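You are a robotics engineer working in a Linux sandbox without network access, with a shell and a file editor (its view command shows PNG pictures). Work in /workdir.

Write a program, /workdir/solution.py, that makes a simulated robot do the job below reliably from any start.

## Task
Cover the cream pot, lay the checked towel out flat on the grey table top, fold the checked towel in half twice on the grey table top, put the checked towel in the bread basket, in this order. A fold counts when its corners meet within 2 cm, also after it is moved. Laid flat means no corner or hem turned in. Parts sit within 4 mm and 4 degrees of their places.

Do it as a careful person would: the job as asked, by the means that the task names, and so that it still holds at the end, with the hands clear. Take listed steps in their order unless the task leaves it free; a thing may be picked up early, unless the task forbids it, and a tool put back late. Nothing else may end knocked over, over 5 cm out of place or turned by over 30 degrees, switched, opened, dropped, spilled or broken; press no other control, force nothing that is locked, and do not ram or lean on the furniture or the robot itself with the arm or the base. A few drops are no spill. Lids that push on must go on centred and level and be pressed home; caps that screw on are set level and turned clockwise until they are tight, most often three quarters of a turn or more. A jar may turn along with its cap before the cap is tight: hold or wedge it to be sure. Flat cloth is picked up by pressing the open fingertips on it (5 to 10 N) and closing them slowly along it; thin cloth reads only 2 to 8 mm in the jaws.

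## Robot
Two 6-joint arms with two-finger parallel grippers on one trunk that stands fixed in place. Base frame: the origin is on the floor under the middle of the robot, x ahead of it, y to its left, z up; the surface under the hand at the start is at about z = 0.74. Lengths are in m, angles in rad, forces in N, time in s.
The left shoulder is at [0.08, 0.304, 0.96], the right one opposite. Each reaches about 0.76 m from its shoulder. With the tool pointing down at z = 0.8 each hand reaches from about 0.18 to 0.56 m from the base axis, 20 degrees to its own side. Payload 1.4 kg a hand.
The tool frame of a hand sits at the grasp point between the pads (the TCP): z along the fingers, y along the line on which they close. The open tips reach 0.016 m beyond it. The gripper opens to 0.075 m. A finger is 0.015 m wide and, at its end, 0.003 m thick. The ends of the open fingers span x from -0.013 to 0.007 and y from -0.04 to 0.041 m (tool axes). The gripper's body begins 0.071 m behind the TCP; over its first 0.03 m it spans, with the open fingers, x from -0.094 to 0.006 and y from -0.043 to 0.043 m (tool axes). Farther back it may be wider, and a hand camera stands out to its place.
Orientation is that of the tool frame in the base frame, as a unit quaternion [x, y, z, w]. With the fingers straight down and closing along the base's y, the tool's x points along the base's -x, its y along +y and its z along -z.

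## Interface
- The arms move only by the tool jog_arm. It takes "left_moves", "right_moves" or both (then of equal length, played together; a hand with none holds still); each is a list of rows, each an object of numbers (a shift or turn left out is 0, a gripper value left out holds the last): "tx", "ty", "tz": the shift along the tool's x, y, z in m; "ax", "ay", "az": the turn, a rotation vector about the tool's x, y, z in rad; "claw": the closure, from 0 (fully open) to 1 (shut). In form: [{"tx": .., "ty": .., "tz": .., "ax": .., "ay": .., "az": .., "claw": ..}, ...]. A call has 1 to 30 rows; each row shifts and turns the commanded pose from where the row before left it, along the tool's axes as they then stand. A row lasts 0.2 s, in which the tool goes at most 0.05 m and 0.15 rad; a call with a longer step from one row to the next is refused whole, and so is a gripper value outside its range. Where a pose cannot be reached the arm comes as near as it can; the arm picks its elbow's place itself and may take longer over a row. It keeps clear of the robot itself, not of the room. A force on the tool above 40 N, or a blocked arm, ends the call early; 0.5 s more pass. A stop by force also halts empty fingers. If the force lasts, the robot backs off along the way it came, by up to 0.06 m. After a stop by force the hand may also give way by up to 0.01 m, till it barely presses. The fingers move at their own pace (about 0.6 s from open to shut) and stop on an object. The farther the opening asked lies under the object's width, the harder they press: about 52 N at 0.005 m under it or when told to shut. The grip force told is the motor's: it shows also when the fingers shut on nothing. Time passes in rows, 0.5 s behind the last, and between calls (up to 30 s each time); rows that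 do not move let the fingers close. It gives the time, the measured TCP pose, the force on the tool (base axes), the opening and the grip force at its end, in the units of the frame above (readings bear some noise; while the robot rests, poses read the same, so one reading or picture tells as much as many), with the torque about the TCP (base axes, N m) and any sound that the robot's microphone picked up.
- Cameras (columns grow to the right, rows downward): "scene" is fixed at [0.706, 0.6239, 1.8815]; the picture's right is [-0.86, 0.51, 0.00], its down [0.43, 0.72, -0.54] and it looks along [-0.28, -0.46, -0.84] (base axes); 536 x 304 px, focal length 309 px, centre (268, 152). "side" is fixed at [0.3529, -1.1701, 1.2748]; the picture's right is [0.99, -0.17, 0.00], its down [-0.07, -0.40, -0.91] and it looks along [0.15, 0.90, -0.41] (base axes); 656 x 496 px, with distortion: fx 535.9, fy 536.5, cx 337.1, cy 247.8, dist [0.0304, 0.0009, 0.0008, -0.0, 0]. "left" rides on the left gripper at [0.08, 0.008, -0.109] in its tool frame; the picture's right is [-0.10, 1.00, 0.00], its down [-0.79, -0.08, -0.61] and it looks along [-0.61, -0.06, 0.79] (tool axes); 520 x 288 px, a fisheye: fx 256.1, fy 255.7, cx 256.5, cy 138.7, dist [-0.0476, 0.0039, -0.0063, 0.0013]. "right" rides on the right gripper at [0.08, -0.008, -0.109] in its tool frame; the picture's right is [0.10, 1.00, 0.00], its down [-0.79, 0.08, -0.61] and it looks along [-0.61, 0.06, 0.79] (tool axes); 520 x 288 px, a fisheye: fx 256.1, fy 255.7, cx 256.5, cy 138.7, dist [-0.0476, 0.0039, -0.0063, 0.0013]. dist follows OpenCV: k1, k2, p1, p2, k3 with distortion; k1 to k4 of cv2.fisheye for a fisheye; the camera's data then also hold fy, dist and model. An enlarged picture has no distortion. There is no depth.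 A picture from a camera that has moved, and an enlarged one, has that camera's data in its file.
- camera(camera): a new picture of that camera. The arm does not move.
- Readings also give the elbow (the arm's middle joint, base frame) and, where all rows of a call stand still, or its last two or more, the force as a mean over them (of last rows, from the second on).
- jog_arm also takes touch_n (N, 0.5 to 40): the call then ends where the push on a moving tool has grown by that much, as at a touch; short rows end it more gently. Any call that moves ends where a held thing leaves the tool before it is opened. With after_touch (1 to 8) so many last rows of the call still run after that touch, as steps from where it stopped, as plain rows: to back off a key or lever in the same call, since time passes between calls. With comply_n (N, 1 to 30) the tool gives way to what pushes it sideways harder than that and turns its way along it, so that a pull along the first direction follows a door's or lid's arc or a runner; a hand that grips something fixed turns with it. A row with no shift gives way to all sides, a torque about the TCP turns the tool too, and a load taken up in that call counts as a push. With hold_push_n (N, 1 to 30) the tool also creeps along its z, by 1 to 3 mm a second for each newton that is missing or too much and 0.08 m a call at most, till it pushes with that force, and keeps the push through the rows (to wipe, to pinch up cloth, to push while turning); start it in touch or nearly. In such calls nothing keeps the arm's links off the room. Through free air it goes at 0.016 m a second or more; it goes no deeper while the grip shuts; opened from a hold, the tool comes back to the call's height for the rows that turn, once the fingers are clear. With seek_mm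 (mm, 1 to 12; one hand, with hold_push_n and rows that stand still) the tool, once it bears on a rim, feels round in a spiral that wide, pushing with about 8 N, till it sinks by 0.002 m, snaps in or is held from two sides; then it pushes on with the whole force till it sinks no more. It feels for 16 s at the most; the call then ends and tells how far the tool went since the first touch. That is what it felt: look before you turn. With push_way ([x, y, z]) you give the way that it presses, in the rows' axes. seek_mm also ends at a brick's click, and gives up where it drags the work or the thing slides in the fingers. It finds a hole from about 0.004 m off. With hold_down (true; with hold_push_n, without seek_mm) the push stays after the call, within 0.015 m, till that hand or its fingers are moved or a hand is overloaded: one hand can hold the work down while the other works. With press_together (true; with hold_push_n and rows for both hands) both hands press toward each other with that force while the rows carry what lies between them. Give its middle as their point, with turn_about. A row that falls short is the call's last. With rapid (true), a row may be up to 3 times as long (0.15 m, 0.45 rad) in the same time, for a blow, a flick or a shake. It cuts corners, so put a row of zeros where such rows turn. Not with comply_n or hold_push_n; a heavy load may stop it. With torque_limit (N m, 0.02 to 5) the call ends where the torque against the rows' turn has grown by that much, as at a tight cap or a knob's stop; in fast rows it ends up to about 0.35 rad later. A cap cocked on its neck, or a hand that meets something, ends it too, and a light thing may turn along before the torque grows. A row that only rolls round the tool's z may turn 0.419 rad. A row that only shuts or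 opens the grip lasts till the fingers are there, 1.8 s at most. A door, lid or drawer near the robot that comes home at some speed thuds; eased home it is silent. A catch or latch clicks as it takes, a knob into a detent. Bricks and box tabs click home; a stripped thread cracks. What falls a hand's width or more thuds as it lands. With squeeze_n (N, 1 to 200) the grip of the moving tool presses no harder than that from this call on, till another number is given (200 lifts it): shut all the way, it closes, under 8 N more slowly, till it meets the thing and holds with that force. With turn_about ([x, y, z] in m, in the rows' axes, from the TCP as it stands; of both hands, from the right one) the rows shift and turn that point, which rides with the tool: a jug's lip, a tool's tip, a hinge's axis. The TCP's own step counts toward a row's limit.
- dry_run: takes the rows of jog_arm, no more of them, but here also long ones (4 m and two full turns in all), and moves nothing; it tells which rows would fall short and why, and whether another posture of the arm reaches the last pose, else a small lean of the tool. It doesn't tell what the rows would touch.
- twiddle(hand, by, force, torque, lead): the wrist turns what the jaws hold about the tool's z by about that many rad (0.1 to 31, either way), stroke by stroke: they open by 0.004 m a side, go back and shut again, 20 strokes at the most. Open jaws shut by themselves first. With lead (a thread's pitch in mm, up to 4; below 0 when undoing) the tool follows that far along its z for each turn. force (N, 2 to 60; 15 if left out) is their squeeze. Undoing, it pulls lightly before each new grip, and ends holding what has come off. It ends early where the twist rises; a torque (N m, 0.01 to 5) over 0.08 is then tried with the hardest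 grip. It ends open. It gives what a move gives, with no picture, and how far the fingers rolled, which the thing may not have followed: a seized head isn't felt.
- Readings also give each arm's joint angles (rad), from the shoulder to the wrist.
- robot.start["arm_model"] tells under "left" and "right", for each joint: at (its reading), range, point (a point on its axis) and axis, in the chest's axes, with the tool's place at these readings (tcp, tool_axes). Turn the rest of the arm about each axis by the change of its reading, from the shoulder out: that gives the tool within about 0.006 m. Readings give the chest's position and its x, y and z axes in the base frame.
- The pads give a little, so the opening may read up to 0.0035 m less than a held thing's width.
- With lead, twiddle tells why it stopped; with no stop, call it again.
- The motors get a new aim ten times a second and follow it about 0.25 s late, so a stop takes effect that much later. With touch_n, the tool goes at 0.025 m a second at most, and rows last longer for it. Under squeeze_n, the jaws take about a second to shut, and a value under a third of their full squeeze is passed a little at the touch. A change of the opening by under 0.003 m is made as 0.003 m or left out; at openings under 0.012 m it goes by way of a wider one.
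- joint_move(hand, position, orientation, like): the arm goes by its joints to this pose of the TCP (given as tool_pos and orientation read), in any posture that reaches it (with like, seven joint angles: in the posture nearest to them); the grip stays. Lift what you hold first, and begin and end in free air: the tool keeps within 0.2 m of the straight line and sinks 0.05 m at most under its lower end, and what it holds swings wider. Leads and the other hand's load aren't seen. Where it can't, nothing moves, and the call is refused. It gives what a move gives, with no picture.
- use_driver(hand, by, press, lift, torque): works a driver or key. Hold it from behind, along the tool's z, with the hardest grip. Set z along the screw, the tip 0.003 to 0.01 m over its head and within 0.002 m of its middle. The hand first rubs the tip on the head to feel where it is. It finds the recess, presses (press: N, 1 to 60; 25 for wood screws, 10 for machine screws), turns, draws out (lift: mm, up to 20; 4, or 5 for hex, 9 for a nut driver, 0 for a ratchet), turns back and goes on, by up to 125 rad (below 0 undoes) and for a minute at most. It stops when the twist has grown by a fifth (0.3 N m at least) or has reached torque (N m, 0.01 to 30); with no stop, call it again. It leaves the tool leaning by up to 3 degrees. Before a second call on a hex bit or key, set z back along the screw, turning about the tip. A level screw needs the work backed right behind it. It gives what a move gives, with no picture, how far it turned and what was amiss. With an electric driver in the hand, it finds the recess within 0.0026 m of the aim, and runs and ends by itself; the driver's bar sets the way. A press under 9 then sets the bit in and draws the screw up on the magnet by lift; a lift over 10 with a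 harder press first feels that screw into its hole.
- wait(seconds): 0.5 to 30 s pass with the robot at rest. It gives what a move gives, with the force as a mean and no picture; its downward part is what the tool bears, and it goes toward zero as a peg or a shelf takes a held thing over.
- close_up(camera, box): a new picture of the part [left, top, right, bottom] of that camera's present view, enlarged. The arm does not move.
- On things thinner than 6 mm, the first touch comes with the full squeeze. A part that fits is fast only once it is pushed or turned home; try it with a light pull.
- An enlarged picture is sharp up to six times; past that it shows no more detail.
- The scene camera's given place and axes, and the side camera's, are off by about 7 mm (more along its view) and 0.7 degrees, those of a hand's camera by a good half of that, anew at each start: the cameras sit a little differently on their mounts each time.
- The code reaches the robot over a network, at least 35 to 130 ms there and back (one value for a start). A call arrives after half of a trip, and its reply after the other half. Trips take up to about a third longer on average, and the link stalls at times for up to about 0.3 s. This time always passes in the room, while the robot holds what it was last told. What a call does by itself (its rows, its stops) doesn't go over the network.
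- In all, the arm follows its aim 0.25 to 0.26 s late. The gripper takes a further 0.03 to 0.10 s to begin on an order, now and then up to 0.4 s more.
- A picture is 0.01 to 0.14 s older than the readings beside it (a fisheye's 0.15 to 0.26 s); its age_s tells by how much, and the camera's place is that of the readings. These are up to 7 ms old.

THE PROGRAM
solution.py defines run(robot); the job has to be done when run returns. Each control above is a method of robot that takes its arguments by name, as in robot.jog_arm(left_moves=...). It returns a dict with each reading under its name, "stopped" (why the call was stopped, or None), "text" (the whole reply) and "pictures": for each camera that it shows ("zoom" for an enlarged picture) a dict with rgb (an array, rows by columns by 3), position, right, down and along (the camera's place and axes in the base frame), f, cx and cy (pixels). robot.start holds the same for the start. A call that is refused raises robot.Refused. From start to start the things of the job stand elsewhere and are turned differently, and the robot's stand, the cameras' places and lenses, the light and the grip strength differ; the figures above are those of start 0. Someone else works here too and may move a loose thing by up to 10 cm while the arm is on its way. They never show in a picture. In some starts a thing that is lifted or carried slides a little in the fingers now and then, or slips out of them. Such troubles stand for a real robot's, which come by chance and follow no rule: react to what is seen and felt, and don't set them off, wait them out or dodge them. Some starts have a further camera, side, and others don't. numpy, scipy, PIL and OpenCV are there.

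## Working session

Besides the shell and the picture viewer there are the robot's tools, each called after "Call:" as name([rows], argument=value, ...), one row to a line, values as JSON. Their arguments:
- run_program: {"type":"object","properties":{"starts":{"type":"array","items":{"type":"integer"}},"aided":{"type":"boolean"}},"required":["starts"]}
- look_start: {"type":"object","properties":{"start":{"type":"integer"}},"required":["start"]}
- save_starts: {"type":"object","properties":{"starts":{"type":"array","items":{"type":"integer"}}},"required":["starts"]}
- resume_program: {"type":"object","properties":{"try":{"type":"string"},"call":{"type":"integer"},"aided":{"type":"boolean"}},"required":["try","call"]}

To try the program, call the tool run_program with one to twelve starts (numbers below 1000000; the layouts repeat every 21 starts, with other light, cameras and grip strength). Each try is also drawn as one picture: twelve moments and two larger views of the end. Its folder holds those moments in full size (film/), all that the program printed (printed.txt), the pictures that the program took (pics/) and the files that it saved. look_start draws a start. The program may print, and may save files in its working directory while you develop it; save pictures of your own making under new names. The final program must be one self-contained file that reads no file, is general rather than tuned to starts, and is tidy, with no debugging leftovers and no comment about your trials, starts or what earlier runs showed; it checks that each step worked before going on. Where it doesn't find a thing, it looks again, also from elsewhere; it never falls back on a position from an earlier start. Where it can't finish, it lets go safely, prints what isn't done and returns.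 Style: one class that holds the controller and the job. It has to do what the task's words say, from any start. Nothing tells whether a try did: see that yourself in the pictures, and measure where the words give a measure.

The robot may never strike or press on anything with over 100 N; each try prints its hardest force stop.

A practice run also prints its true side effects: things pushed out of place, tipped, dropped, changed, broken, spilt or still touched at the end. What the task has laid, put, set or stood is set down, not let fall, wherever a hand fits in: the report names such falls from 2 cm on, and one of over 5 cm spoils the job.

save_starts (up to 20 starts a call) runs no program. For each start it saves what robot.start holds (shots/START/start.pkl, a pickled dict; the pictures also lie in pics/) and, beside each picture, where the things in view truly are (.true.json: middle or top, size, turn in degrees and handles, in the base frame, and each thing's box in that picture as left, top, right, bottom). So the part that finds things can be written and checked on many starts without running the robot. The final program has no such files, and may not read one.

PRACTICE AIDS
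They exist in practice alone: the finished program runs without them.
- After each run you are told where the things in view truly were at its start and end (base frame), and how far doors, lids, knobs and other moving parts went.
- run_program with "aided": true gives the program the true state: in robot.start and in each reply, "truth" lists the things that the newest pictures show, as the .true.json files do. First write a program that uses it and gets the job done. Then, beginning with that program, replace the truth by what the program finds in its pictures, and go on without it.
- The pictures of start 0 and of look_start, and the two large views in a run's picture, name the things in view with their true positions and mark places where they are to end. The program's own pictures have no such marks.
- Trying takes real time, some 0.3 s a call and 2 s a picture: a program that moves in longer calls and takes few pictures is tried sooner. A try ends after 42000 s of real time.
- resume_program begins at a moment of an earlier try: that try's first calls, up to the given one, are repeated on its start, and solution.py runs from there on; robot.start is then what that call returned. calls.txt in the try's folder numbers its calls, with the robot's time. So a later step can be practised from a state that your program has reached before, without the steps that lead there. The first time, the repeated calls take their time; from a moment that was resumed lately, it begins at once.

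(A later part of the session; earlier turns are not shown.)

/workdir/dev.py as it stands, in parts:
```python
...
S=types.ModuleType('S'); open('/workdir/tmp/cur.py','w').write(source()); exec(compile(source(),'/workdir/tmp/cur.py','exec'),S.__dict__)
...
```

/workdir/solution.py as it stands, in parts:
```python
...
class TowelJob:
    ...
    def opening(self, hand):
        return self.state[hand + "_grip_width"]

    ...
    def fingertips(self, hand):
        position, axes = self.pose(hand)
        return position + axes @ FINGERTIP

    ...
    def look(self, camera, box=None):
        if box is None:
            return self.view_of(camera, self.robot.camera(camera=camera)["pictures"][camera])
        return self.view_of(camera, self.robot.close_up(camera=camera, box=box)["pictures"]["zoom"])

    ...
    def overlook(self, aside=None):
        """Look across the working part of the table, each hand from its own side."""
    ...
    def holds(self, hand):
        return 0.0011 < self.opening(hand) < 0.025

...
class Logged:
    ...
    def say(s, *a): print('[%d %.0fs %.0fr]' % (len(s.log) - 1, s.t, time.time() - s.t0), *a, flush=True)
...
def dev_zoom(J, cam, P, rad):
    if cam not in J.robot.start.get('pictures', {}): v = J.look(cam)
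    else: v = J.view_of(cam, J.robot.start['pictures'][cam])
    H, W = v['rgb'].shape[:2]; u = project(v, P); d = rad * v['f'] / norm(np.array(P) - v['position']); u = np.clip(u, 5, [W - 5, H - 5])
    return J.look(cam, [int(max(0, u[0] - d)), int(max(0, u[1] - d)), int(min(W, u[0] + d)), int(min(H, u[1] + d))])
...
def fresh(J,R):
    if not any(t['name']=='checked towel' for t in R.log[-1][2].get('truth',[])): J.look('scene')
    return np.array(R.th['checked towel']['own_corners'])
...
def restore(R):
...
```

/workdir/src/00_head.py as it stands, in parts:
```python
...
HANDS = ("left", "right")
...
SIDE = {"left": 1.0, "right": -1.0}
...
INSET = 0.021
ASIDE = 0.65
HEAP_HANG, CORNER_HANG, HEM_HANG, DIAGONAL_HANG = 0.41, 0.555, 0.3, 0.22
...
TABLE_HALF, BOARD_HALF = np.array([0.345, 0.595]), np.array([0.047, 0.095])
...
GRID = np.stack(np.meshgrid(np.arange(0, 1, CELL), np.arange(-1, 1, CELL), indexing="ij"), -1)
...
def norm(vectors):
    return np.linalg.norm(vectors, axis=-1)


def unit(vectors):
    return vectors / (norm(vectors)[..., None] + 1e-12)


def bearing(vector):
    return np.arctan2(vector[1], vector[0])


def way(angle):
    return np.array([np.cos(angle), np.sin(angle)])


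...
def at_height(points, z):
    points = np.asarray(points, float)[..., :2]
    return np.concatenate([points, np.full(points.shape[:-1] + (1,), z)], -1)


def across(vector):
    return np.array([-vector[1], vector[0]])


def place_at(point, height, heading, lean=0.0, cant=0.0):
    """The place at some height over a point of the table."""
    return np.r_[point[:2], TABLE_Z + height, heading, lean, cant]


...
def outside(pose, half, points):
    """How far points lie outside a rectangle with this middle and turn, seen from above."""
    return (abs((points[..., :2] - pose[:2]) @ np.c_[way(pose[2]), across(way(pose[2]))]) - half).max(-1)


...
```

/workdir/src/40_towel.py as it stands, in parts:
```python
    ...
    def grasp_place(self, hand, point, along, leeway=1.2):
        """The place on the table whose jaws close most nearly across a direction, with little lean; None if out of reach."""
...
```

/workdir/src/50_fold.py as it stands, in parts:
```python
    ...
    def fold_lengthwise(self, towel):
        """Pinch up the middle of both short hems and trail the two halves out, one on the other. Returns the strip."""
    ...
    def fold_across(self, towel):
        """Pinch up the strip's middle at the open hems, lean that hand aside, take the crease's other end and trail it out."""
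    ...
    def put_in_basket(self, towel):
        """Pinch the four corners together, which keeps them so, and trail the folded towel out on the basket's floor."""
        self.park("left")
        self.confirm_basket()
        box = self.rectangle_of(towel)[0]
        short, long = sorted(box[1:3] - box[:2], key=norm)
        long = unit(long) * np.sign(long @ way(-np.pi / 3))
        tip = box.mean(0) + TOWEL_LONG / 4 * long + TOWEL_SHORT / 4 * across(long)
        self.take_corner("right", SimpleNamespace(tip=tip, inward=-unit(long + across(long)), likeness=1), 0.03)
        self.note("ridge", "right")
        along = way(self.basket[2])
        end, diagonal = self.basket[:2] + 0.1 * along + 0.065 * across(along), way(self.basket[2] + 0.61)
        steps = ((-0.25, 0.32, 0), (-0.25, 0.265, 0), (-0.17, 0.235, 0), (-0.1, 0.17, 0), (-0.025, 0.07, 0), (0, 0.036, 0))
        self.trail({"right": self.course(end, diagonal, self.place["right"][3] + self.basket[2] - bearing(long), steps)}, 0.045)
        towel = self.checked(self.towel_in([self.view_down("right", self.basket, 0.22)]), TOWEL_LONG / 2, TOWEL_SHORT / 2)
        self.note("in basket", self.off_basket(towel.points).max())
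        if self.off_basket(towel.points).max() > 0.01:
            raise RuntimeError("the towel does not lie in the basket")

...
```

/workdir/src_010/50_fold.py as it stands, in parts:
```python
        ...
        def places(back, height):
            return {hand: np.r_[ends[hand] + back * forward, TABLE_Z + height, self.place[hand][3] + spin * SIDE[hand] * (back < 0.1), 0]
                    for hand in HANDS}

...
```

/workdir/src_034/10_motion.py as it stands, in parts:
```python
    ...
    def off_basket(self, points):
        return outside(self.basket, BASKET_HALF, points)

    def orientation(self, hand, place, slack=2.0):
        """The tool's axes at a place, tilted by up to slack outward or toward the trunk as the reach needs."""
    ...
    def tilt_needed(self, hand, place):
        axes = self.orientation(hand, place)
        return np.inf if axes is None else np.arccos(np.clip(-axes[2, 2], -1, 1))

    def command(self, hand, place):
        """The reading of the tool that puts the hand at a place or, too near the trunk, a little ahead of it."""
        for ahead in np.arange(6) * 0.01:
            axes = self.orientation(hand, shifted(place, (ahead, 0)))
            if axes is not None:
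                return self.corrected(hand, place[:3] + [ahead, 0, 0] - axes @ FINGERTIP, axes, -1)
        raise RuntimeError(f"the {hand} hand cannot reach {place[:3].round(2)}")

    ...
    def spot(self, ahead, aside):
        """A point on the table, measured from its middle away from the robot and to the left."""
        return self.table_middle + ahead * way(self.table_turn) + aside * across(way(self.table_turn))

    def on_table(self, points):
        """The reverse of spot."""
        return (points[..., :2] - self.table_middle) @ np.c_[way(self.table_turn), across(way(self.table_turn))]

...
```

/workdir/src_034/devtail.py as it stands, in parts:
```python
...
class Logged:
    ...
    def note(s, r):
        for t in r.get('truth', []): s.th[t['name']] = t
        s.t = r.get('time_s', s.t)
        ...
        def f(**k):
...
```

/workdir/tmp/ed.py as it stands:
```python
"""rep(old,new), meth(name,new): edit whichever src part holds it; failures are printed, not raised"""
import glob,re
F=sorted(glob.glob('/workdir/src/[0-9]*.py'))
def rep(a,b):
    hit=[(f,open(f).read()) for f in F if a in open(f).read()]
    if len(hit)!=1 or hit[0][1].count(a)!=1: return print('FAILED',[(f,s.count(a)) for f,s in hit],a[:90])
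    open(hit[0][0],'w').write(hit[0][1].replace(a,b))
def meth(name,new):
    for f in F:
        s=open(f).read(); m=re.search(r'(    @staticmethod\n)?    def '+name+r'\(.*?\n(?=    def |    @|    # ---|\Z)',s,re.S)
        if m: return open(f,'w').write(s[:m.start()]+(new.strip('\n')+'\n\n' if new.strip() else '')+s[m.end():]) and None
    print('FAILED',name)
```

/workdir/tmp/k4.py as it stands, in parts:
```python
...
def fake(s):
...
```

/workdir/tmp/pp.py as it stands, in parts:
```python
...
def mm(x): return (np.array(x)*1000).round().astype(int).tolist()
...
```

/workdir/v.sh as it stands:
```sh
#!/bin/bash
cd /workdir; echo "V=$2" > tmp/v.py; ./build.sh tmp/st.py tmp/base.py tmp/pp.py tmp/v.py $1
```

```bash
cd /workdir; export OMP_NUM_THREADS=1; cat > tmp/k7.py <<'E'
import sys,traceback,time; sys.path.insert(0,'.'); sys.path.insert(0,'tmp')
from k4 import *
from scipy.spatial.distance import cdist
g=lambda *a:np.array(np.meshgrid(*a)).reshape(3,-1).T
body=np.vstack([g(np.linspace(-.094,.006,8),np.linspace(-.043,.043,7),[-.071,-.101]),g([-.044-.035,-.044,-.044+.035],[-.035,0,.035],np.linspace(-.11,-.26,6)),g([.065,.095],[-.02,.02],[-.095,-.125]),np.linspace([.08,0,-.12],[0,0,-.2],6),g([-.013,.007],[-.005,.005],[.016,-.02]),g([-.05,.0],[-.03,.03],[-.05])])
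for s in map(int,sys.argv[1:]) if sys.argv[1:] else [k for k in range(21) if k!=3]:
    J=fake(s); bad=[]; info=[]
    def rect(m,u,a,b):
        d=S.GRID-m; k=(abs(d@u)<a)&(abs(d@S.across(u))<b); return N(seen=k|True,blue=0,area=1,mask=k,points=S.GRID[k],weave=k*1j,corners=[],colours=np.zeros(3))
    def t(name,seen,f):
        J.towel_in=lambda v:seen; J.place={h:S.place_at([0.3,.3*S.SIDE[h]],.28,0) for h in S.HANDS}; J.aimed={h:J.command(h,J.place[h]) for h in S.HANDS}
        try: return f()
        except (RuntimeError,ValueError) as e:
            fr=[q.name for q in traceback.extract_tb(e.__traceback__)][2:]; bad.append(f'{name}/{"/".join(q for q in fr if q not in("move","<listcomp>","command"))}: {str(e)}')
    J.same_corner=lambda t,c:c
    J.reach_of=lambda t,p,d:((t.points-p)[abs((t.points-p)@S.across(d))<.02]@d).max(); J.level=lambda h:0; J.phase_of=lambda *a:np.exp(1.33j); J.mapped=lambda *a:(0,True); J.blueness=lambda v:0; J.checked=lambda t,*a:t; J.find_basket=lambda v:True
    J.last=None; tr=J.trail; fo=J.follow; J.gap=9
    def follow(paths,claw=None,**k):
        for i in range(len(next(iter(paths.values())))):
            P=[(lambda p:p[0]+body@p[1].T)(paths[h][i] if h in paths else J.aimed[h]) for h in S.HANDS]; J.gap=min(J.gap,cdist(*P).min())
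        fo(paths,claw,**k)
    J.follow=follow
    def trail(cs,gap=.035): J.last=cs; J.start={h:J.place[h].copy() for h in cs}; tr(cs,gap)
    J.trail=trail; u=S.way(J.table_turn)
    flat=rect(J.spot(-.173,J.centre),u,.165,.236); t('f1',flat,lambda:J.fold_lengthwise(flat))
    m=(J.last['left'][-1]+J.last['right'][-1])[:2]/2+.06*u; strip=rect(m,u,.085,.237); J.gap=9; t0=time.time(); t('f2',strip,lambda:J.fold_across(strip)); gap=J.gap
    a,b=(J.last[h][-1] for h in S.HANDS); al=S.unit(a[:2]-b[:2]); pack=rect((a+b)[:2]/2-.09*S.across(al),al,.085,.12)
    info+=['pinch',[J.start[h][[0,1,4]].round(2).tolist() for h in S.HANDS],'end',((a+b)[:2]/2).round(2),round(S.bearing(al),2),'gap',round(gap,3),round(time.time()-t0,1)]
    J.off=J.off_basket; t('basket',pack,lambda:J.put_in_basket(pack)); info+=['corner',J.start['right'].round(2).tolist()[3:5],'tilt',[round(J.tilt_needed('right',p),2) for p in J.last['right'][::5]]]
    print(s,J.table_middle.round(3),*info,*[b for b in bad if 'does not lie in the b' not in b],sorted(set(map(str,J.jumps)))[:3],flush=True)
E
python3 tmp/k7.py
```

```text
0 [ 0.485 -0.025] pinch [[0.31, 0.48, 0.0], [0.31, 0.05, 0.0]] end [0.29 0.07] 1.57 gap 9 0.5 corner [0.79, 0.55] tilt [np.float64(0.38), np.float64(0.0)] f2/fold_across/second_courses: there is no room for the second fold []
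1 [ 0.585 -0.225] pinch [[0.41, 0.28, 0.0], [0.41, -0.15, 0.0]] end [0.34 0.05] 1.57 gap 9 0.4 corner [0.79, 0.6] tilt [np.float64(0.3), np.float64(0.22)] f2/fold_across/second_courses: there is no room for the second fold []
2 [ 0.635 -0.175] pinch [[0.46, 0.33, 0.0], [0.46, -0.1, 0.0]] end [0.38 0.05] 1.57 gap 9 0.3 corner [0.79, 0.8] tilt [np.float64(0.32), np.float64(0.27)] f2/fold_across/second_courses: there is no room for the second fold []
4 [ 0.535 -0.375] pinch [[0.36, 0.19, 0.0], [0.36, -0.25, 0.0]] end [ 0.29 -0.04] 1.57 gap 9 0.2 corner [0.79, 0.25] tilt [inf, np.float64(0.0)] f2/fold_across/second_courses: there is no room for the second fold basket/put_in_basket/trail/trail: the right hand cannot reach [ 0.33 -0.76  1.06] []
5 [ 0.585 -0.225] pinch [[0.41, 0.28, 0.0], [0.41, -0.15, 0.0]] end [0.34 0.05] 1.57 gap 9 0.4 corner [0.79, 0.6] tilt [np.float64(0.3), np.float64(0.07)] f2/fold_across/second_courses: there is no room for the second fold []
6 [ 0.585 -0.125] pinch [[0.41, 0.38, 0.0], [0.41, -0.05, 0.0]] end [0.34 0.06] 1.57 gap 9 0.2 corner [0.79, 0.65] tilt [np.float64(0.27), np.float64(0.0)] f2/fold_across/second_courses: there is no room for the second fold []
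7 [ 0.585 -0.225] pinch [[0.41, 0.28, 0.0], [0.41, -0.15, 0.0]] end [0.34 0.05] 1.57 gap 9 0.4 corner [0.79, 0.6] tilt [np.float64(0.32), np.float64(0.07)] f2/fold_across/second_courses: there is no room for the second fold []
8 [ 0.535 -0.375] pinch [[0.36, 0.19, 0.0], [0.36, -0.25, 0.0]] end [ 0.29 -0.04] 1.57 gap 9 0.2 corner [0.79, 0.25] tilt [np.float64(0.45), np.float64(0.22)] f2/fold_across/second_courses: there is no room for the second fold []
9 [ 0.585 -0.125] pinch [[0.41, 0.38, 0.0], [0.41, -0.05, 0.0]] end [0.34 0.05] 1.57 gap 9 0.3 corner [0.79, 0.6] tilt [np.float64(0.27), np.float64(0.0)] f2/fold_across/second_courses: there is no room for the second fold []
10 [ 0.585 -0.125] pinch [[0.41, 0.38, 0.0], [0.41, -0.05, 0.0]] end [0.34 0.05] 1.57 gap 9 0.3 corner [0.79, 0.6] tilt [np.float64(0.3), np.float64(0.0)] f2/fold_across/second_courses: there is no room for the second fold []
11 [ 0.585 -0.225] pinch [[0.41, 0.28, 0.0], [0.41, -0.15, 0.0]] end [0.34 0.05] 1.57 gap 9 0.4 corner [0.79, 0.6] tilt [np.float64(0.35), np.float64(0.0)] f2/fold_across/second_courses: there is no room for the second fold []
12 [ 0.535 -0.075] pinch [[0.36, 0.43, 0.0], [0.36, -0.0, 0.0]] end [0.29 0.05] 1.57 gap 9 0.5 corner [0.79, 0.5] tilt [np.float64(0.25), np.float64(0.0)] f2/fold_across/second_courses: there is no room for the second fold []
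13 [ 0.535 -0.175] pinch [[0.36, 0.33, 0.0], [0.36, -0.1, 0.0]] end [0.29 0.05] 1.57 gap 9 0.4 corner [0.79, 0.5] tilt [np.float64(0.27), np.float64(0.0)] f2/fold_across/second_courses: there is no room for the second fold []
14 [ 0.585 -0.025] pinch [[0.41, 0.48, 0.0], [0.41, 0.05, 0.1]] end [0.34 0.09] 1.57 gap 9 0.2 corner [0.79, 0.7] tilt [np.float64(0.3), np.float64(0.0)] f2/fold_across/second_courses: there is no room for the second fold []
15 [ 0.485 -0.125] pinch [[0.31, 0.38, 0.0], [0.31, -0.05, 0.0]] end [0.29 0.05] 1.57 gap 9 0.4 corner [0.79, 0.5] tilt [np.float64(0.32), np.float64(0.0)] f2/fold_across/second_courses: there is no room for the second fold []
16 [ 0.585 -0.025] pinch [[0.41, 0.48, 0.0], [0.41, 0.05, 0.1]] end [0.34 0.13] 1.57 gap 9 0.2 corner [0.79, 0.85] tilt [np.float64(0.3), np.float64(0.13)] f2/fold_across/second_courses: there is no room for the second fold []
17 [ 0.585 -0.225] pinch [[0.41, 0.28, 0.0], [0.41, -0.15, 0.0]] end [0.34 0.05] 1.57 gap 9 0.4 corner [0.79, 0.6] tilt [np.float64(0.32), np.float64(0.27)] f2/fold_across/second_courses: there is no room for the second fold []
18 [ 0.485 -0.125] pinch [[0.31, 0.38, 0.0], [0.31, -0.05, 0.0]] end [0.29 0.05] 1.57 gap 9 0.6 corner [0.79, 0.5] tilt [np.float64(0.27), np.float64(0.0)] f2/fold_across/second_courses: there is no room for the second fold []
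19 [ 0.535 -0.175] pinch [[0.36, 0.33, 0.0], [0.36, -0.1, 0.0]] end [0.29 0.05] 1.57 gap 9 0.5 corner [0.79, 0.5] tilt [np.float64(0.27), np.float64(0.0)] f2/fold_across/second_courses: there is no room for the second fold []
20 [ 0.585 -0.125] pinch [[0.41, 0.38, 0.0], [0.41, -0.05, 0.0]] end [0.34 0.05] 1.57 gap 9 0.4 corner [0.79, 0.6] tilt [np.float64(0.27), np.float64(0.0)] f2/fold_across/second_courses: there is no room for the second fold []
```

```bash
cd /workdir; export OMP_NUM_THREADS=1; cat > tmp/k8.py <<'E'
import sys; sys.path.insert(0,'.'); sys.path.insert(0,'tmp')
from k4 import *
J=fake(1); J.pot=None
np.set_printoptions(precision=2,suppress=True)
for h in (.24,.135,.024):
  for ang in (0,.4,.8,1.2):
    print('h',h,'ang',ang,'(range of slant toward trail dir: left | right), columns y=-.2..+.2')
    for x in (.32,.4,.48,.56):
        row=[]
        for y in (-.2,-.1,0,.1,.2):
            o=[]
            for hand in S.HANDS:
                p=np.array([x,y])+S.SIDE[hand]*.068*S.way(ang); ok=[c for c in np.arange(-.6,1.41,.1) if J.orientation(hand,S.place_at(p,h,ang,.1*(hand=='left'),-c),0) is not None]
                o.append('%4.1f..%4.1f'%(min(ok),max(ok)) if ok else '    -     ')
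            row.append('|'.join(o))
        print('  ',x,'   '.join(row))
E
python3 tmp/k8.py
```

```text
h 0.24 ang 0 (range of slant toward trail dir: left | right), columns y=-.2..+.2
   0.32  0.8.. 1.4|-0.6.. 0.1    0.5.. 1.4|-0.6..-0.0    0.2.. 1.4|-0.6..-0.1    0.1.. 1.4|-0.6..-0.2   -0.1.. 1.2|-0.6..-0.5
   0.4  1.1.. 1.4|-0.6..-0.0    0.9.. 1.4|-0.6..-0.1    0.6.. 1.4|-0.6..-0.2    0.4.. 1.4|-0.6..-0.4    0.5.. 1.1|    -     
   0.48     -     |-0.6..-0.5    1.3.. 1.4|-0.6..-0.4    1.2.. 1.4|-0.6..-0.5    1.3.. 1.4|    -            -     |    -     
   0.56     -     |    -            -     |    -            -     |    -            -     |    -            -     |    -     
h 0.24 ang 0.4 (range of slant toward trail dir: left | right), columns y=-.2..+.2
   0.32  0.6.. 1.4|-0.3.. 0.4    0.3.. 1.4|-0.6..-0.0    0.2.. 1.4|-0.6..-0.1    0.1.. 1.4|-0.6..-0.3   -0.0.. 1.4|    -     
   0.4  0.8.. 1.4|-0.0.. 0.6    0.5.. 1.4|    -         0.3.. 1.4|-0.6..-0.4    0.2.. 1.4|-0.6..-0.6    0.2.. 1.4|    -     
   0.48  1.1.. 1.4|    -         0.8.. 1.4|    -         0.7.. 1.4|    -         0.6.. 1.4|    -         0.6.. 1.4|    -     
   0.56     -     |    -         1.2.. 1.4|    -         1.1.. 1.4|    -         1.1.. 1.4|    -         1.2.. 1.4|    -     
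h 0.24 ang 0.8 (range of slant toward trail dir: left | right), columns y=-.2..+.2
   0.32  0.4.. 1.4|-0.0.. 1.2    0.2.. 1.4|-0.1.. 0.7    0.1.. 1.4|    -        -0.0.. 1.4|    -        -0.0.. 1.4|    -     
   0.4  0.6.. 1.4|-0.0.. 1.4    0.4.. 1.4| 0.2.. 1.1    0.2.. 1.4|    -         0.1.. 1.4|    -         0.1.. 1.4|    -     
   0.48  0.8.. 1.4| 0.2.. 1.4    0.6.. 1.4| 0.4.. 1.4    0.4.. 1.4|    -         0.3.. 1.4|    -         0.3.. 1.4|    -     
   0.56  1.1.. 1.4| 0.4.. 1.4    0.9.. 1.4| 0.8.. 1.4    0.7.. 1.4|    -         0.7.. 1.4|    -         0.7.. 1.4|    -     
h 0.24 ang 1.2 (range of slant toward trail dir: left | right), columns y=-.2..+.2
   0.32  1.2.. 1.4|-0.0.. 1.3    1.0.. 1.4|-0.0.. 1.3    0.1.. 1.4| 0.2.. 1.3   -0.0.. 1.2|    -        -0.0.. 1.2|    -     
   0.4  1.0.. 1.4|-0.0.. 1.4    0.3.. 1.4| 0.1.. 1.4    0.2.. 1.4| 0.3.. 1.4    0.1.. 1.4| 0.9.. 1.4    0.1.. 1.4|    -     
   0.48  0.7.. 1.4| 0.2.. 1.4    0.5.. 1.4| 0.2.. 1.4    0.3.. 1.4| 0.5.. 1.4    0.2.. 1.4| 1.2.. 1.4    0.2.. 1.4|    -     
   0.56  0.9.. 1.4| 0.3.. 1.4    0.7.. 1.4| 0.5.. 1.4    0.5.. 1.4| 0.8.. 1.4    0.5.. 1.4| 1.3.. 1.4    0.4.. 1.4|    -     
h 0.135 ang 0 (range of slant toward trail dir: left | right), columns y=-.2..+.2
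   0.32  0.6.. 1.4|-0.6.. 0.7    0.3.. 1.4|-0.6.. 0.5   -0.1.. 1.4|-0.6.. 0.2   -0.4.. 1.4|-0.6..-0.0   -0.6.. 1.4|-0.6..-0.3
   0.4  1.0.. 1.4|-0.6.. 0.7    0.6.. 1.4|-0.6.. 0.4    0.3.. 1.4|-0.6.. 0.1   -0.1.. 1.4|-0.6..-0.2   -0.4.. 1.3|-0.6..-0.5
   0.48     -     |-0.6.. 0.5    1.2.. 1.4|-0.6.. 0.2    1.0.. 1.4|-0.6..-0.1    0.9.. 1.4|-0.6..-0.5       -     |    -     
   0.56     -     |-0.6..-0.1       -     |-0.6..-0.4       -     |    -            -     |    -            -     |    -     
h 0.135 ang 0.4 (range of slant toward trail dir: left | right), columns y=-.2..+.2
   0.32  0.4.. 1.4|-0.6.. 0.7    0.1.. 1.4|-0.6.. 0.7   -0.1.. 1.4|-0.6.. 0.4   -0.3.. 1.4|-0.6.. 0.1   -0.5.. 1.4|-0.6..-0.4
   0.4  0.6.. 1.4|-0.6.. 1.1    0.4.. 1.4|-0.6.. 0.7    0.1.. 1.4|-0.6.. 0.3   -0.1.. 1.4|-0.6..-0.2   -0.3.. 1.4|    -     
   0.48  0.9.. 1.4|-0.6.. 1.2    0.7.. 1.4|-0.6.. 0.6    0.5.. 1.4|-0.6..-0.2    0.3.. 1.4|    -         0.2.. 1.4|    -     
   0.56     -     | 0.1.. 1.1    1.1.. 1.4|    -         0.9.. 1.4|    -         0.8.. 1.4|    -         1.0.. 1.4|    -     
h 0.135 ang 0.8 (range of slant toward trail dir: left | right), columns y=-.2..+.2
   0.32  0.3.. 1.1|-0.6.. 0.7   -0.0.. 1.1|-0.6.. 0.7   -0.1.. 1.1|-0.6.. 0.7   -0.3.. 1.1|-0.6.. 0.3   -0.4.. 1.1|    -     
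   0.4  0.4.. 1.4|-0.5.. 1.1    0.2.. 1.4|-0.6.. 1.1   -0.0.. 1.3|-0.6.. 0.9   -0.1.. 1.3|    -        -0.2.. 1.4|    -     
   0.48  0.7.. 1.4|-0.2.. 1.4    0.4.. 1.4|-0.2.. 1.4    0.3.. 1.4| 0.2.. 1.0    0.1.. 1.4|    -        -0.0.. 1.4|    -     
   0.56  0.9.. 1.4| 0.1.. 1.4    0.7.. 1.4| 0.4.. 1.4    0.6.. 1.4|    -         0.5.. 1.4|    -         0.4.. 1.4|    -     
h 0.135 ang 1.2 (range of slant toward trail dir: left | right), columns y=-.2..+.2
   0.32     -     |-0.5.. 0.9    1.0.. 1.0|-0.5.. 0.9   -0.2.. 1.0|-0.5.. 0.9   -0.3.. 0.9|-0.2.. 0.9   -0.4.. 0.9|    -     
   0.4  1.0.. 1.4|-0.3.. 1.2    0.1.. 1.4|-0.3.. 1.2   -0.1.. 1.3|-0.2.. 1.2   -0.2.. 1.2| 0.3.. 1.2   -0.2.. 1.3|    -     
   0.48  0.6.. 1.4|-0.1.. 1.4    0.3.. 1.4|-0.1.. 1.4    0.1.. 1.4| 0.1.. 1.4   -0.0.. 1.3| 0.8.. 1.4   -0.0.. 1.3|    -     
   0.56  0.8.. 1.4| 0.1.. 1.4    0.6.. 1.4| 0.2.. 1.4    0.4.. 1.4| 0.6.. 1.4    0.3.. 1.4| 1.2.. 1.4    0.2.. 1.4|    -     
h 0.024 ang 0 (range of slant toward trail dir: left | right), columns y=-.2..+.2
   0.32  0.5.. 1.4|    -         0.1.. 1.4|    -        -0.3.. 1.4|    -        -0.6.. 1.4|    -        -0.6.. 1.4|    -     
   0.4  0.9.. 1.4|-0.6.. 0.9    0.5.. 1.4|-0.6.. 0.6    0.1.. 1.4|-0.6.. 0.3   -0.3.. 1.4|-0.6..-0.0   -0.6.. 1.4|-0.6..-0.4
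   0.48     -     |-0.6.. 0.8    1.2.. 1.4|-0.6.. 0.5    0.8.. 1.4|-0.6..-0.0    0.5.. 1.4|-0.6..-0.3    0.2.. 0.8|    -     
   0.56     -     |-0.6.. 0.3       -     |-0.6..-0.1       -     |-0.6..-0.5       -     |    -            -     |    -     
h 0.024 ang 0.4 (range of slant toward trail dir: left | right), columns y=-.2..+.2
   0.32  0.3.. 1.4|-0.6..-0.2   -0.0.. 1.3|-0.6..-0.2   -0.3.. 1.2|-0.6..-0.2   -0.5.. 1.3|-0.6..-0.2   -0.6.. 1.4|-0.6..-0.3
   0.4  0.5.. 1.4|-0.6.. 1.3    0.2.. 1.4|-0.6.. 1.0   -0.0.. 1.4|-0.6.. 0.6   -0.3.. 1.4|-0.6..-0.0   -0.5.. 1.4|-0.6..-0.6
   0.48  0.9.. 1.4|-0.6.. 1.3    0.6.. 1.4|-0.6.. 0.9    0.3.. 1.4|-0.6.. 0.2    0.1.. 1.4|    -        -0.0.. 1.4|    -     
   0.56     -     |-0.3.. 1.2    1.1.. 1.4|    -         0.8.. 1.4|    -         0.7.. 1.4|    -         0.8.. 1.4|    -     
h 0.024 ang 0.8 (range of slant toward trail dir: left | right), columns y=-.2..+.2
   0.32  0.2.. 1.1|-0.6.. 0.2   -0.1.. 1.1|-0.6.. 0.2   -0.3.. 1.0|-0.6.. 0.2   -0.5.. 1.0|-0.6.. 0.2   -0.6.. 1.1|-0.6..-0.6
   0.4  0.4.. 1.4|-0.6.. 0.9    0.1.. 1.2|-0.6.. 0.9   -0.1.. 1.2|-0.6.. 0.9   -0.3.. 1.2|-0.6.. 0.3   -0.4.. 1.3|    -     
   0.48  0.6.. 1.4|-0.5.. 1.4    0.3.. 1.4|-0.5.. 1.4    0.1.. 1.3|-0.2.. 1.1   -0.0.. 1.3|    -        -0.1.. 1.4|    -     
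   0.56  0.9.. 1.4|-0.1.. 1.4    0.6.. 1.4| 0.1.. 1.4    0.5.. 1.4|    -         0.3.. 1.4|    -         0.3.. 1.4|    -     
h 0.024 ang 1.2 (range of slant toward trail dir: left | right), columns y=-.2..+.2
   0.32     -     |-0.6.. 0.4       -     |-0.6.. 0.4   -0.4.. 0.8|-0.6.. 0.4   -0.6.. 0.7|-0.6.. 0.4   -0.6.. 0.7|    -     
   0.4  1.0.. 1.4|-0.6.. 1.0   -0.1.. 1.2|-0.6.. 1.0   -0.3.. 1.1|-0.5.. 1.0   -0.4.. 1.0|-0.0.. 1.0   -0.4.. 1.0|    -     
   0.48  0.5.. 1.4|-0.3.. 1.2    0.2.. 1.3|-0.3.. 1.4   -0.0.. 1.2|-0.1.. 1.4   -0.1.. 1.1| 0.6.. 1.4   -0.2.. 1.2|    -     
   0.56  0.7.. 1.4|-0.0.. 1.3    0.5.. 1.4| 0.1.. 1.4    0.3.. 1.3| 0.4.. 1.4    0.2.. 1.3| 1.2.. 1.4    0.1.. 1.3|    -     
```

```bash
cd /workdir; export OMP_NUM_THREADS=1; cat > tmp/edit2.py <<'E'
exec(open('/workdir/tmp/ed.py').read())
meth('second_courses','''
    def second_courses(self, places):
        """Courses on which both hands, close together on the second crease, trail it over a free part of the table."""
        span = places["left"][:2] - places["right"][:2]
        steps = ((1, 0.235), (1, 0.21), (0.72, 0.185), (0.46, 0.135), (0.12, 0.055), (0, 0.024))
        choices = itertools.product(np.arange(10) * 0.15, np.arange(0.28, 0.44, 0.02), np.arange(-0.14, 0.16, 0.02))
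        for slack, (angle, x, y) in itertools.product((0.15, 0.3, 0.45), sorted(choices, key=lambda choice: norm((np.array(choice) - [1, 0.33, 0]) * [0.2, 1, 1]))):
            end, along, back = np.array([x, y]), way(angle), -across(way(angle))
            ground = end + np.linspace(-0.04, 0.31, 10)[:, None, None] * back + np.linspace(-0.1, 0.1, 5)[:, None] * along
            if (outside(self.board, BOARD_HALF, ground).min() < 0.005 or self.off_basket(ground).min() < 0.02
                    or (abs(self.on_table(ground)) > TABLE_HALF).any()):
                continue
            courses = {hand: [place_at(end + 0.3 * share * back + SIDE[hand] * norm(span) / 2 * along, height, place[3] + angle - bearing(span),
                                       place[4], -0.2 * (1 - share) - 0.4 * angle * share - ASIDE * (hand == "left"))
                              for share, height in steps] for hand, place in places.items()}
            if (all(self.orientation(hand, place, slack) is not None for hand in HANDS for place in courses[hand])
                    and self.grasp_place("right", end + 0.19 * back + 0.062 * along, back + along, 0.15) is not None):
                self.note("slack", slack)
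                return courses
        raise RuntimeError("there is no room for the second fold")
''')
E
python3 tmp/edit2.py; sed -i 's/J.last=None; tr=J.trail;/J.last=None; J.note=lambda *a:a[0]=="slack" and info.append(a[1]); tr=J.trail;/' tmp/k7.py; python3 tmp/k7.py | sed 's/np.float64//g'
```

```text
0 [ 0.485 -0.025] 0.15 pinch [[0.42, 0.05, 0.0], [0.28, 0.07, 0.0]] end [0.32 0.  ] 1.05 gap 0.006 0.1 corner [0.26, 0.25] tilt [(0.38), (0.0)] []
1 [ 0.585 -0.225] 0.15 pinch [[0.46, 0.04, 0.05], [0.33, 0.05, 0.0]] end [0.34 0.  ] 1.05 gap 0.004 0.1 corner [0.26, 0.3] tilt [(0.3), (0.22)] []
2 [ 0.635 -0.175] 0.3 pinch [[0.51, 0.04, 0.25], [0.38, 0.05, 0.0]] end [0.38 0.  ] 1.05 gap 0.004 0.6 corner [0.26, 0.45] tilt [(0.32), (0.27)] []
4 [ 0.535 -0.375] 0.15 pinch [[0.42, -0.06, 0.15], [0.28, -0.05, 0.0]] end [ 0.32 -0.02] 0.75 gap 0.002 0.1 corner [-0.04, 0.25] tilt [inf, (0.0)] basket/put_in_basket/trail/trail: the right hand cannot reach [ 0.32 -0.79  1.06] []
5 [ 0.585 -0.225] 0.15 pinch [[0.46, 0.04, 0.05], [0.33, 0.05, 0.0]] end [0.34 0.  ] 1.05 gap 0.004 0.1 corner [0.26, 0.3] tilt [(0.3), (0.07)] []
6 [ 0.585 -0.125] 0.15 pinch [[0.46, 0.05, 0.0], [0.33, 0.06, 0.0]] end [0.34 0.02] 1.05 gap 0.006 0.1 corner [0.26, 0.35] tilt [(0.27), (0.0)] []
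7 [ 0.585 -0.225] 0.15 pinch [[0.46, 0.04, 0.05], [0.33, 0.05, 0.0]] end [0.34 0.  ] 1.05 gap 0.004 0.1 corner [0.26, 0.3] tilt [(0.32), (0.07)] []
8 [ 0.535 -0.375] 0.15 pinch [[0.42, -0.06, 0.15], [0.28, -0.05, 0.0]] end [ 0.32 -0.02] 0.75 gap 0.002 0.1 corner [-0.04, 0.25] tilt [(0.45), (0.22)] []
9 [ 0.585 -0.125] 0.15 pinch [[0.46, 0.04, 0.05], [0.33, 0.05, 0.0]] end [0.34 0.  ] 1.05 gap 0.004 0.1 corner [0.26, 0.3] tilt [(0.27), (0.0)] []
10 [ 0.585 -0.125] 0.15 pinch [[0.46, 0.04, 0.05], [0.33, 0.05, 0.0]] end [0.34 0.  ] 1.05 gap 0.004 0.2 corner [0.26, 0.3] tilt [(0.3), (0.0)] []
11 [ 0.585 -0.225] 0.15 pinch [[0.46, 0.04, 0.05], [0.33, 0.05, 0.0]] end [0.34 0.  ] 1.05 gap 0.004 0.1 corner [0.26, 0.3] tilt [(0.35), (0.0)] []
12 [ 0.535 -0.075] 0.15 pinch [[0.42, 0.04, 0.0], [0.28, 0.05, 0.0]] end [0.32 0.  ] 1.05 gap 0.006 0.1 corner [0.26, 0.25] tilt [(0.25), (0.0)] []
13 [ 0.535 -0.175] 0.15 pinch [[0.42, 0.04, 0.0], [0.28, 0.05, 0.0]] end [0.32 0.  ] 1.05 gap 0.006 0.2 corner [0.26, 0.25] tilt [(0.27), (0.0)] []
14 [ 0.585 -0.025] 0.15 pinch [[0.46, 0.08, 0.0], [0.33, 0.09, 0.0]] end [0.34 0.  ] 1.2 gap 0.006 0.2 corner [0.41, 0.4] tilt [(0.3), (0.0)] []
15 [ 0.485 -0.125] 0.15 pinch [[0.42, 0.04, 0.0], [0.28, 0.05, 0.0]] end [0.32 0.  ] 1.05 gap 0.006 0.1 corner [0.26, 0.25] tilt [(0.32), (0.0)] []
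16 [ 0.585 -0.025] 0.15 pinch [[0.46, 0.12, 0.0], [0.33, 0.13, 0.15]] end [0.36 0.02] 1.05 gap 0.004 0.2 corner [0.26, 0.4] tilt [(0.3), (0.13)] []
17 [ 0.585 -0.225] 0.15 pinch [[0.46, 0.04, 0.05], [0.33, 0.05, 0.0]] end [0.34 0.  ] 1.05 gap 0.004 0.1 corner [0.26, 0.3] tilt [(0.32), (0.27)] []
18 [ 0.485 -0.125] 0.15 pinch [[0.42, 0.04, 0.0], [0.28, 0.05, 0.0]] end [0.32 0.  ] 1.05 gap 0.006 0.1 corner [0.26, 0.25] tilt [(0.27), (0.0)] []
19 [ 0.535 -0.175] 0.15 pinch [[0.42, 0.04, 0.0], [0.28, 0.05, 0.0]] end [0.32 0.  ] 1.05 gap 0.006 0.1 corner [0.26, 0.25] tilt [(0.27), (0.0)] []
20 [ 0.585 -0.125] 0.15 pinch [[0.46, 0.04, 0.05], [0.33, 0.05, 0.0]] end [0.34 0.  ] 1.05 gap 0.004 0.1 corner [0.26, 0.3] tilt [(0.27), (0.0)] []
```

```bash
cd /workdir; export OMP_NUM_THREADS=1; sed -i 's/^ASIDE = 0.65/ASIDE = 0.8/' src/00_head.py; python3 tmp/k7.py 1 2 4 15 16| sed 's/np.float64//g'; sed -n '214,226p' runs/034_start106/calls.txt | cut -c1-100; cat > tmp/g4.py <<'E'
def pairs(C): return [mm(C[a]-C[b]) for a,b in ((0,3),(1,2),(0,1),(2,3))]
def watch(J,R):
    base=J.note
    def note(*a):
        if a[0]=='folded':
            towel=a[1]; C=fresh(J,R); R.say('FOLDED',round(towel.area,3),(a[2]*1000).round(1),'GAP',pairs(C),'OUT',mm(R.th['checked towel']['corners']))
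            dev_zoom(J,'scene',at_height(towel.points.mean(0),.75),.27 if towel.area>.4 else .17); return
        if a[0]=='ridge':
            for h in a[1:]: J.look(h)
            R.say('RIDGE',[round(J.opening(h),4) for h in a[1:]],[J.fingertips(h) for h in a[1:]]); R.towel(); return
        if a[0]=='shot2':
            R.say(*a); H=[J.fingertips(h) for h in HANDS if J.holds(h)]
            if H:
                P=np.mean(H,0); P[2]=(P[2]+.74)/2
                for cam in ('side','scene'):
                    if cam in R.start['pictures']: dev_zoom(J,cam,P,.2)
            R.say('  gaps',pairs(fresh(J,R)),[J.fingertips(h) for h in HANDS if J.holds(h)]); return
        base(*a)
    J.note=note
def experiment(R):
    J,s=restore(R); watch(J,R)
    t=J.overlook(J.on_table(np.array([.4,0]))[1])
    if t.area>.7: t=J.fold_lengthwise(t)
    if t.area>.4: t=J.fold_across(t)
    J.put_in_basket(t)
E
python3 tmp/state.py 034_start106 034_start118 034_start123 034_start107 034_start119; ./v.sh tmp/g4.py "dict()"; wc solution.py
```

```text
1 [ 0.585 -0.225] 0.15 pinch [[0.46, 0.04, 0.05], [0.33, 0.05, 0.0]] end [0.34 0.  ] 1.05 gap 0.01 0.2 corner [0.26, 0.3] tilt [(0.3), (0.22)] []
2 [ 0.635 -0.175] 0.15 pinch [[0.51, 0.04, 0.25], [0.38, 0.05, 0.0]] end [0.4  0.04] 0.6 gap 0.005 0.3 corner [-0.19, 0.35] tilt [(0.32), (0.27)] []
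4 [ 0.535 -0.375] 0.15 pinch [[0.42, -0.06, 0.15], [0.28, -0.05, 0.0]] end [ 0.32 -0.02] 0.75 gap 0.006 0.1 corner [-0.04, 0.25] tilt [inf, (0.0)] basket/put_in_basket/trail/trail: the right hand cannot reach [ 0.32 -0.79  1.06] []
15 [ 0.485 -0.125] 0.15 pinch [[0.42, 0.04, 0.0], [0.28, 0.05, 0.0]] end [0.32 0.  ] 1.05 gap 0.013 0.2 corner [0.26, 0.25] tilt [(0.32), (0.0)] []
16 [ 0.585 -0.025] 0.15 pinch [[0.46, 0.12, 0.0], [0.33, 0.13, 0.15]] end [0.36 0.02] 1.05 gap 0.012 0.2 corner [0.26, 0.4] tilt [(0.3), (0.13)] []
214 322.0 s jog_arm
215 322.1 s close_up
216 322.1 s close_up
217 325.9 s jog_arm
218 328.9 s jog_arm
219 328.9 s close_up
220 331.2 s jog_arm
221 333.8 s jog_arm
222 333.8 s close_up
223 333.8 s close_up
224 336.0 s jog_arm
225 339.8 s jog_arm
226 340.8 s jog_arm
  1665  10465 130392 solution.py
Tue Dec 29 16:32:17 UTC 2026
```

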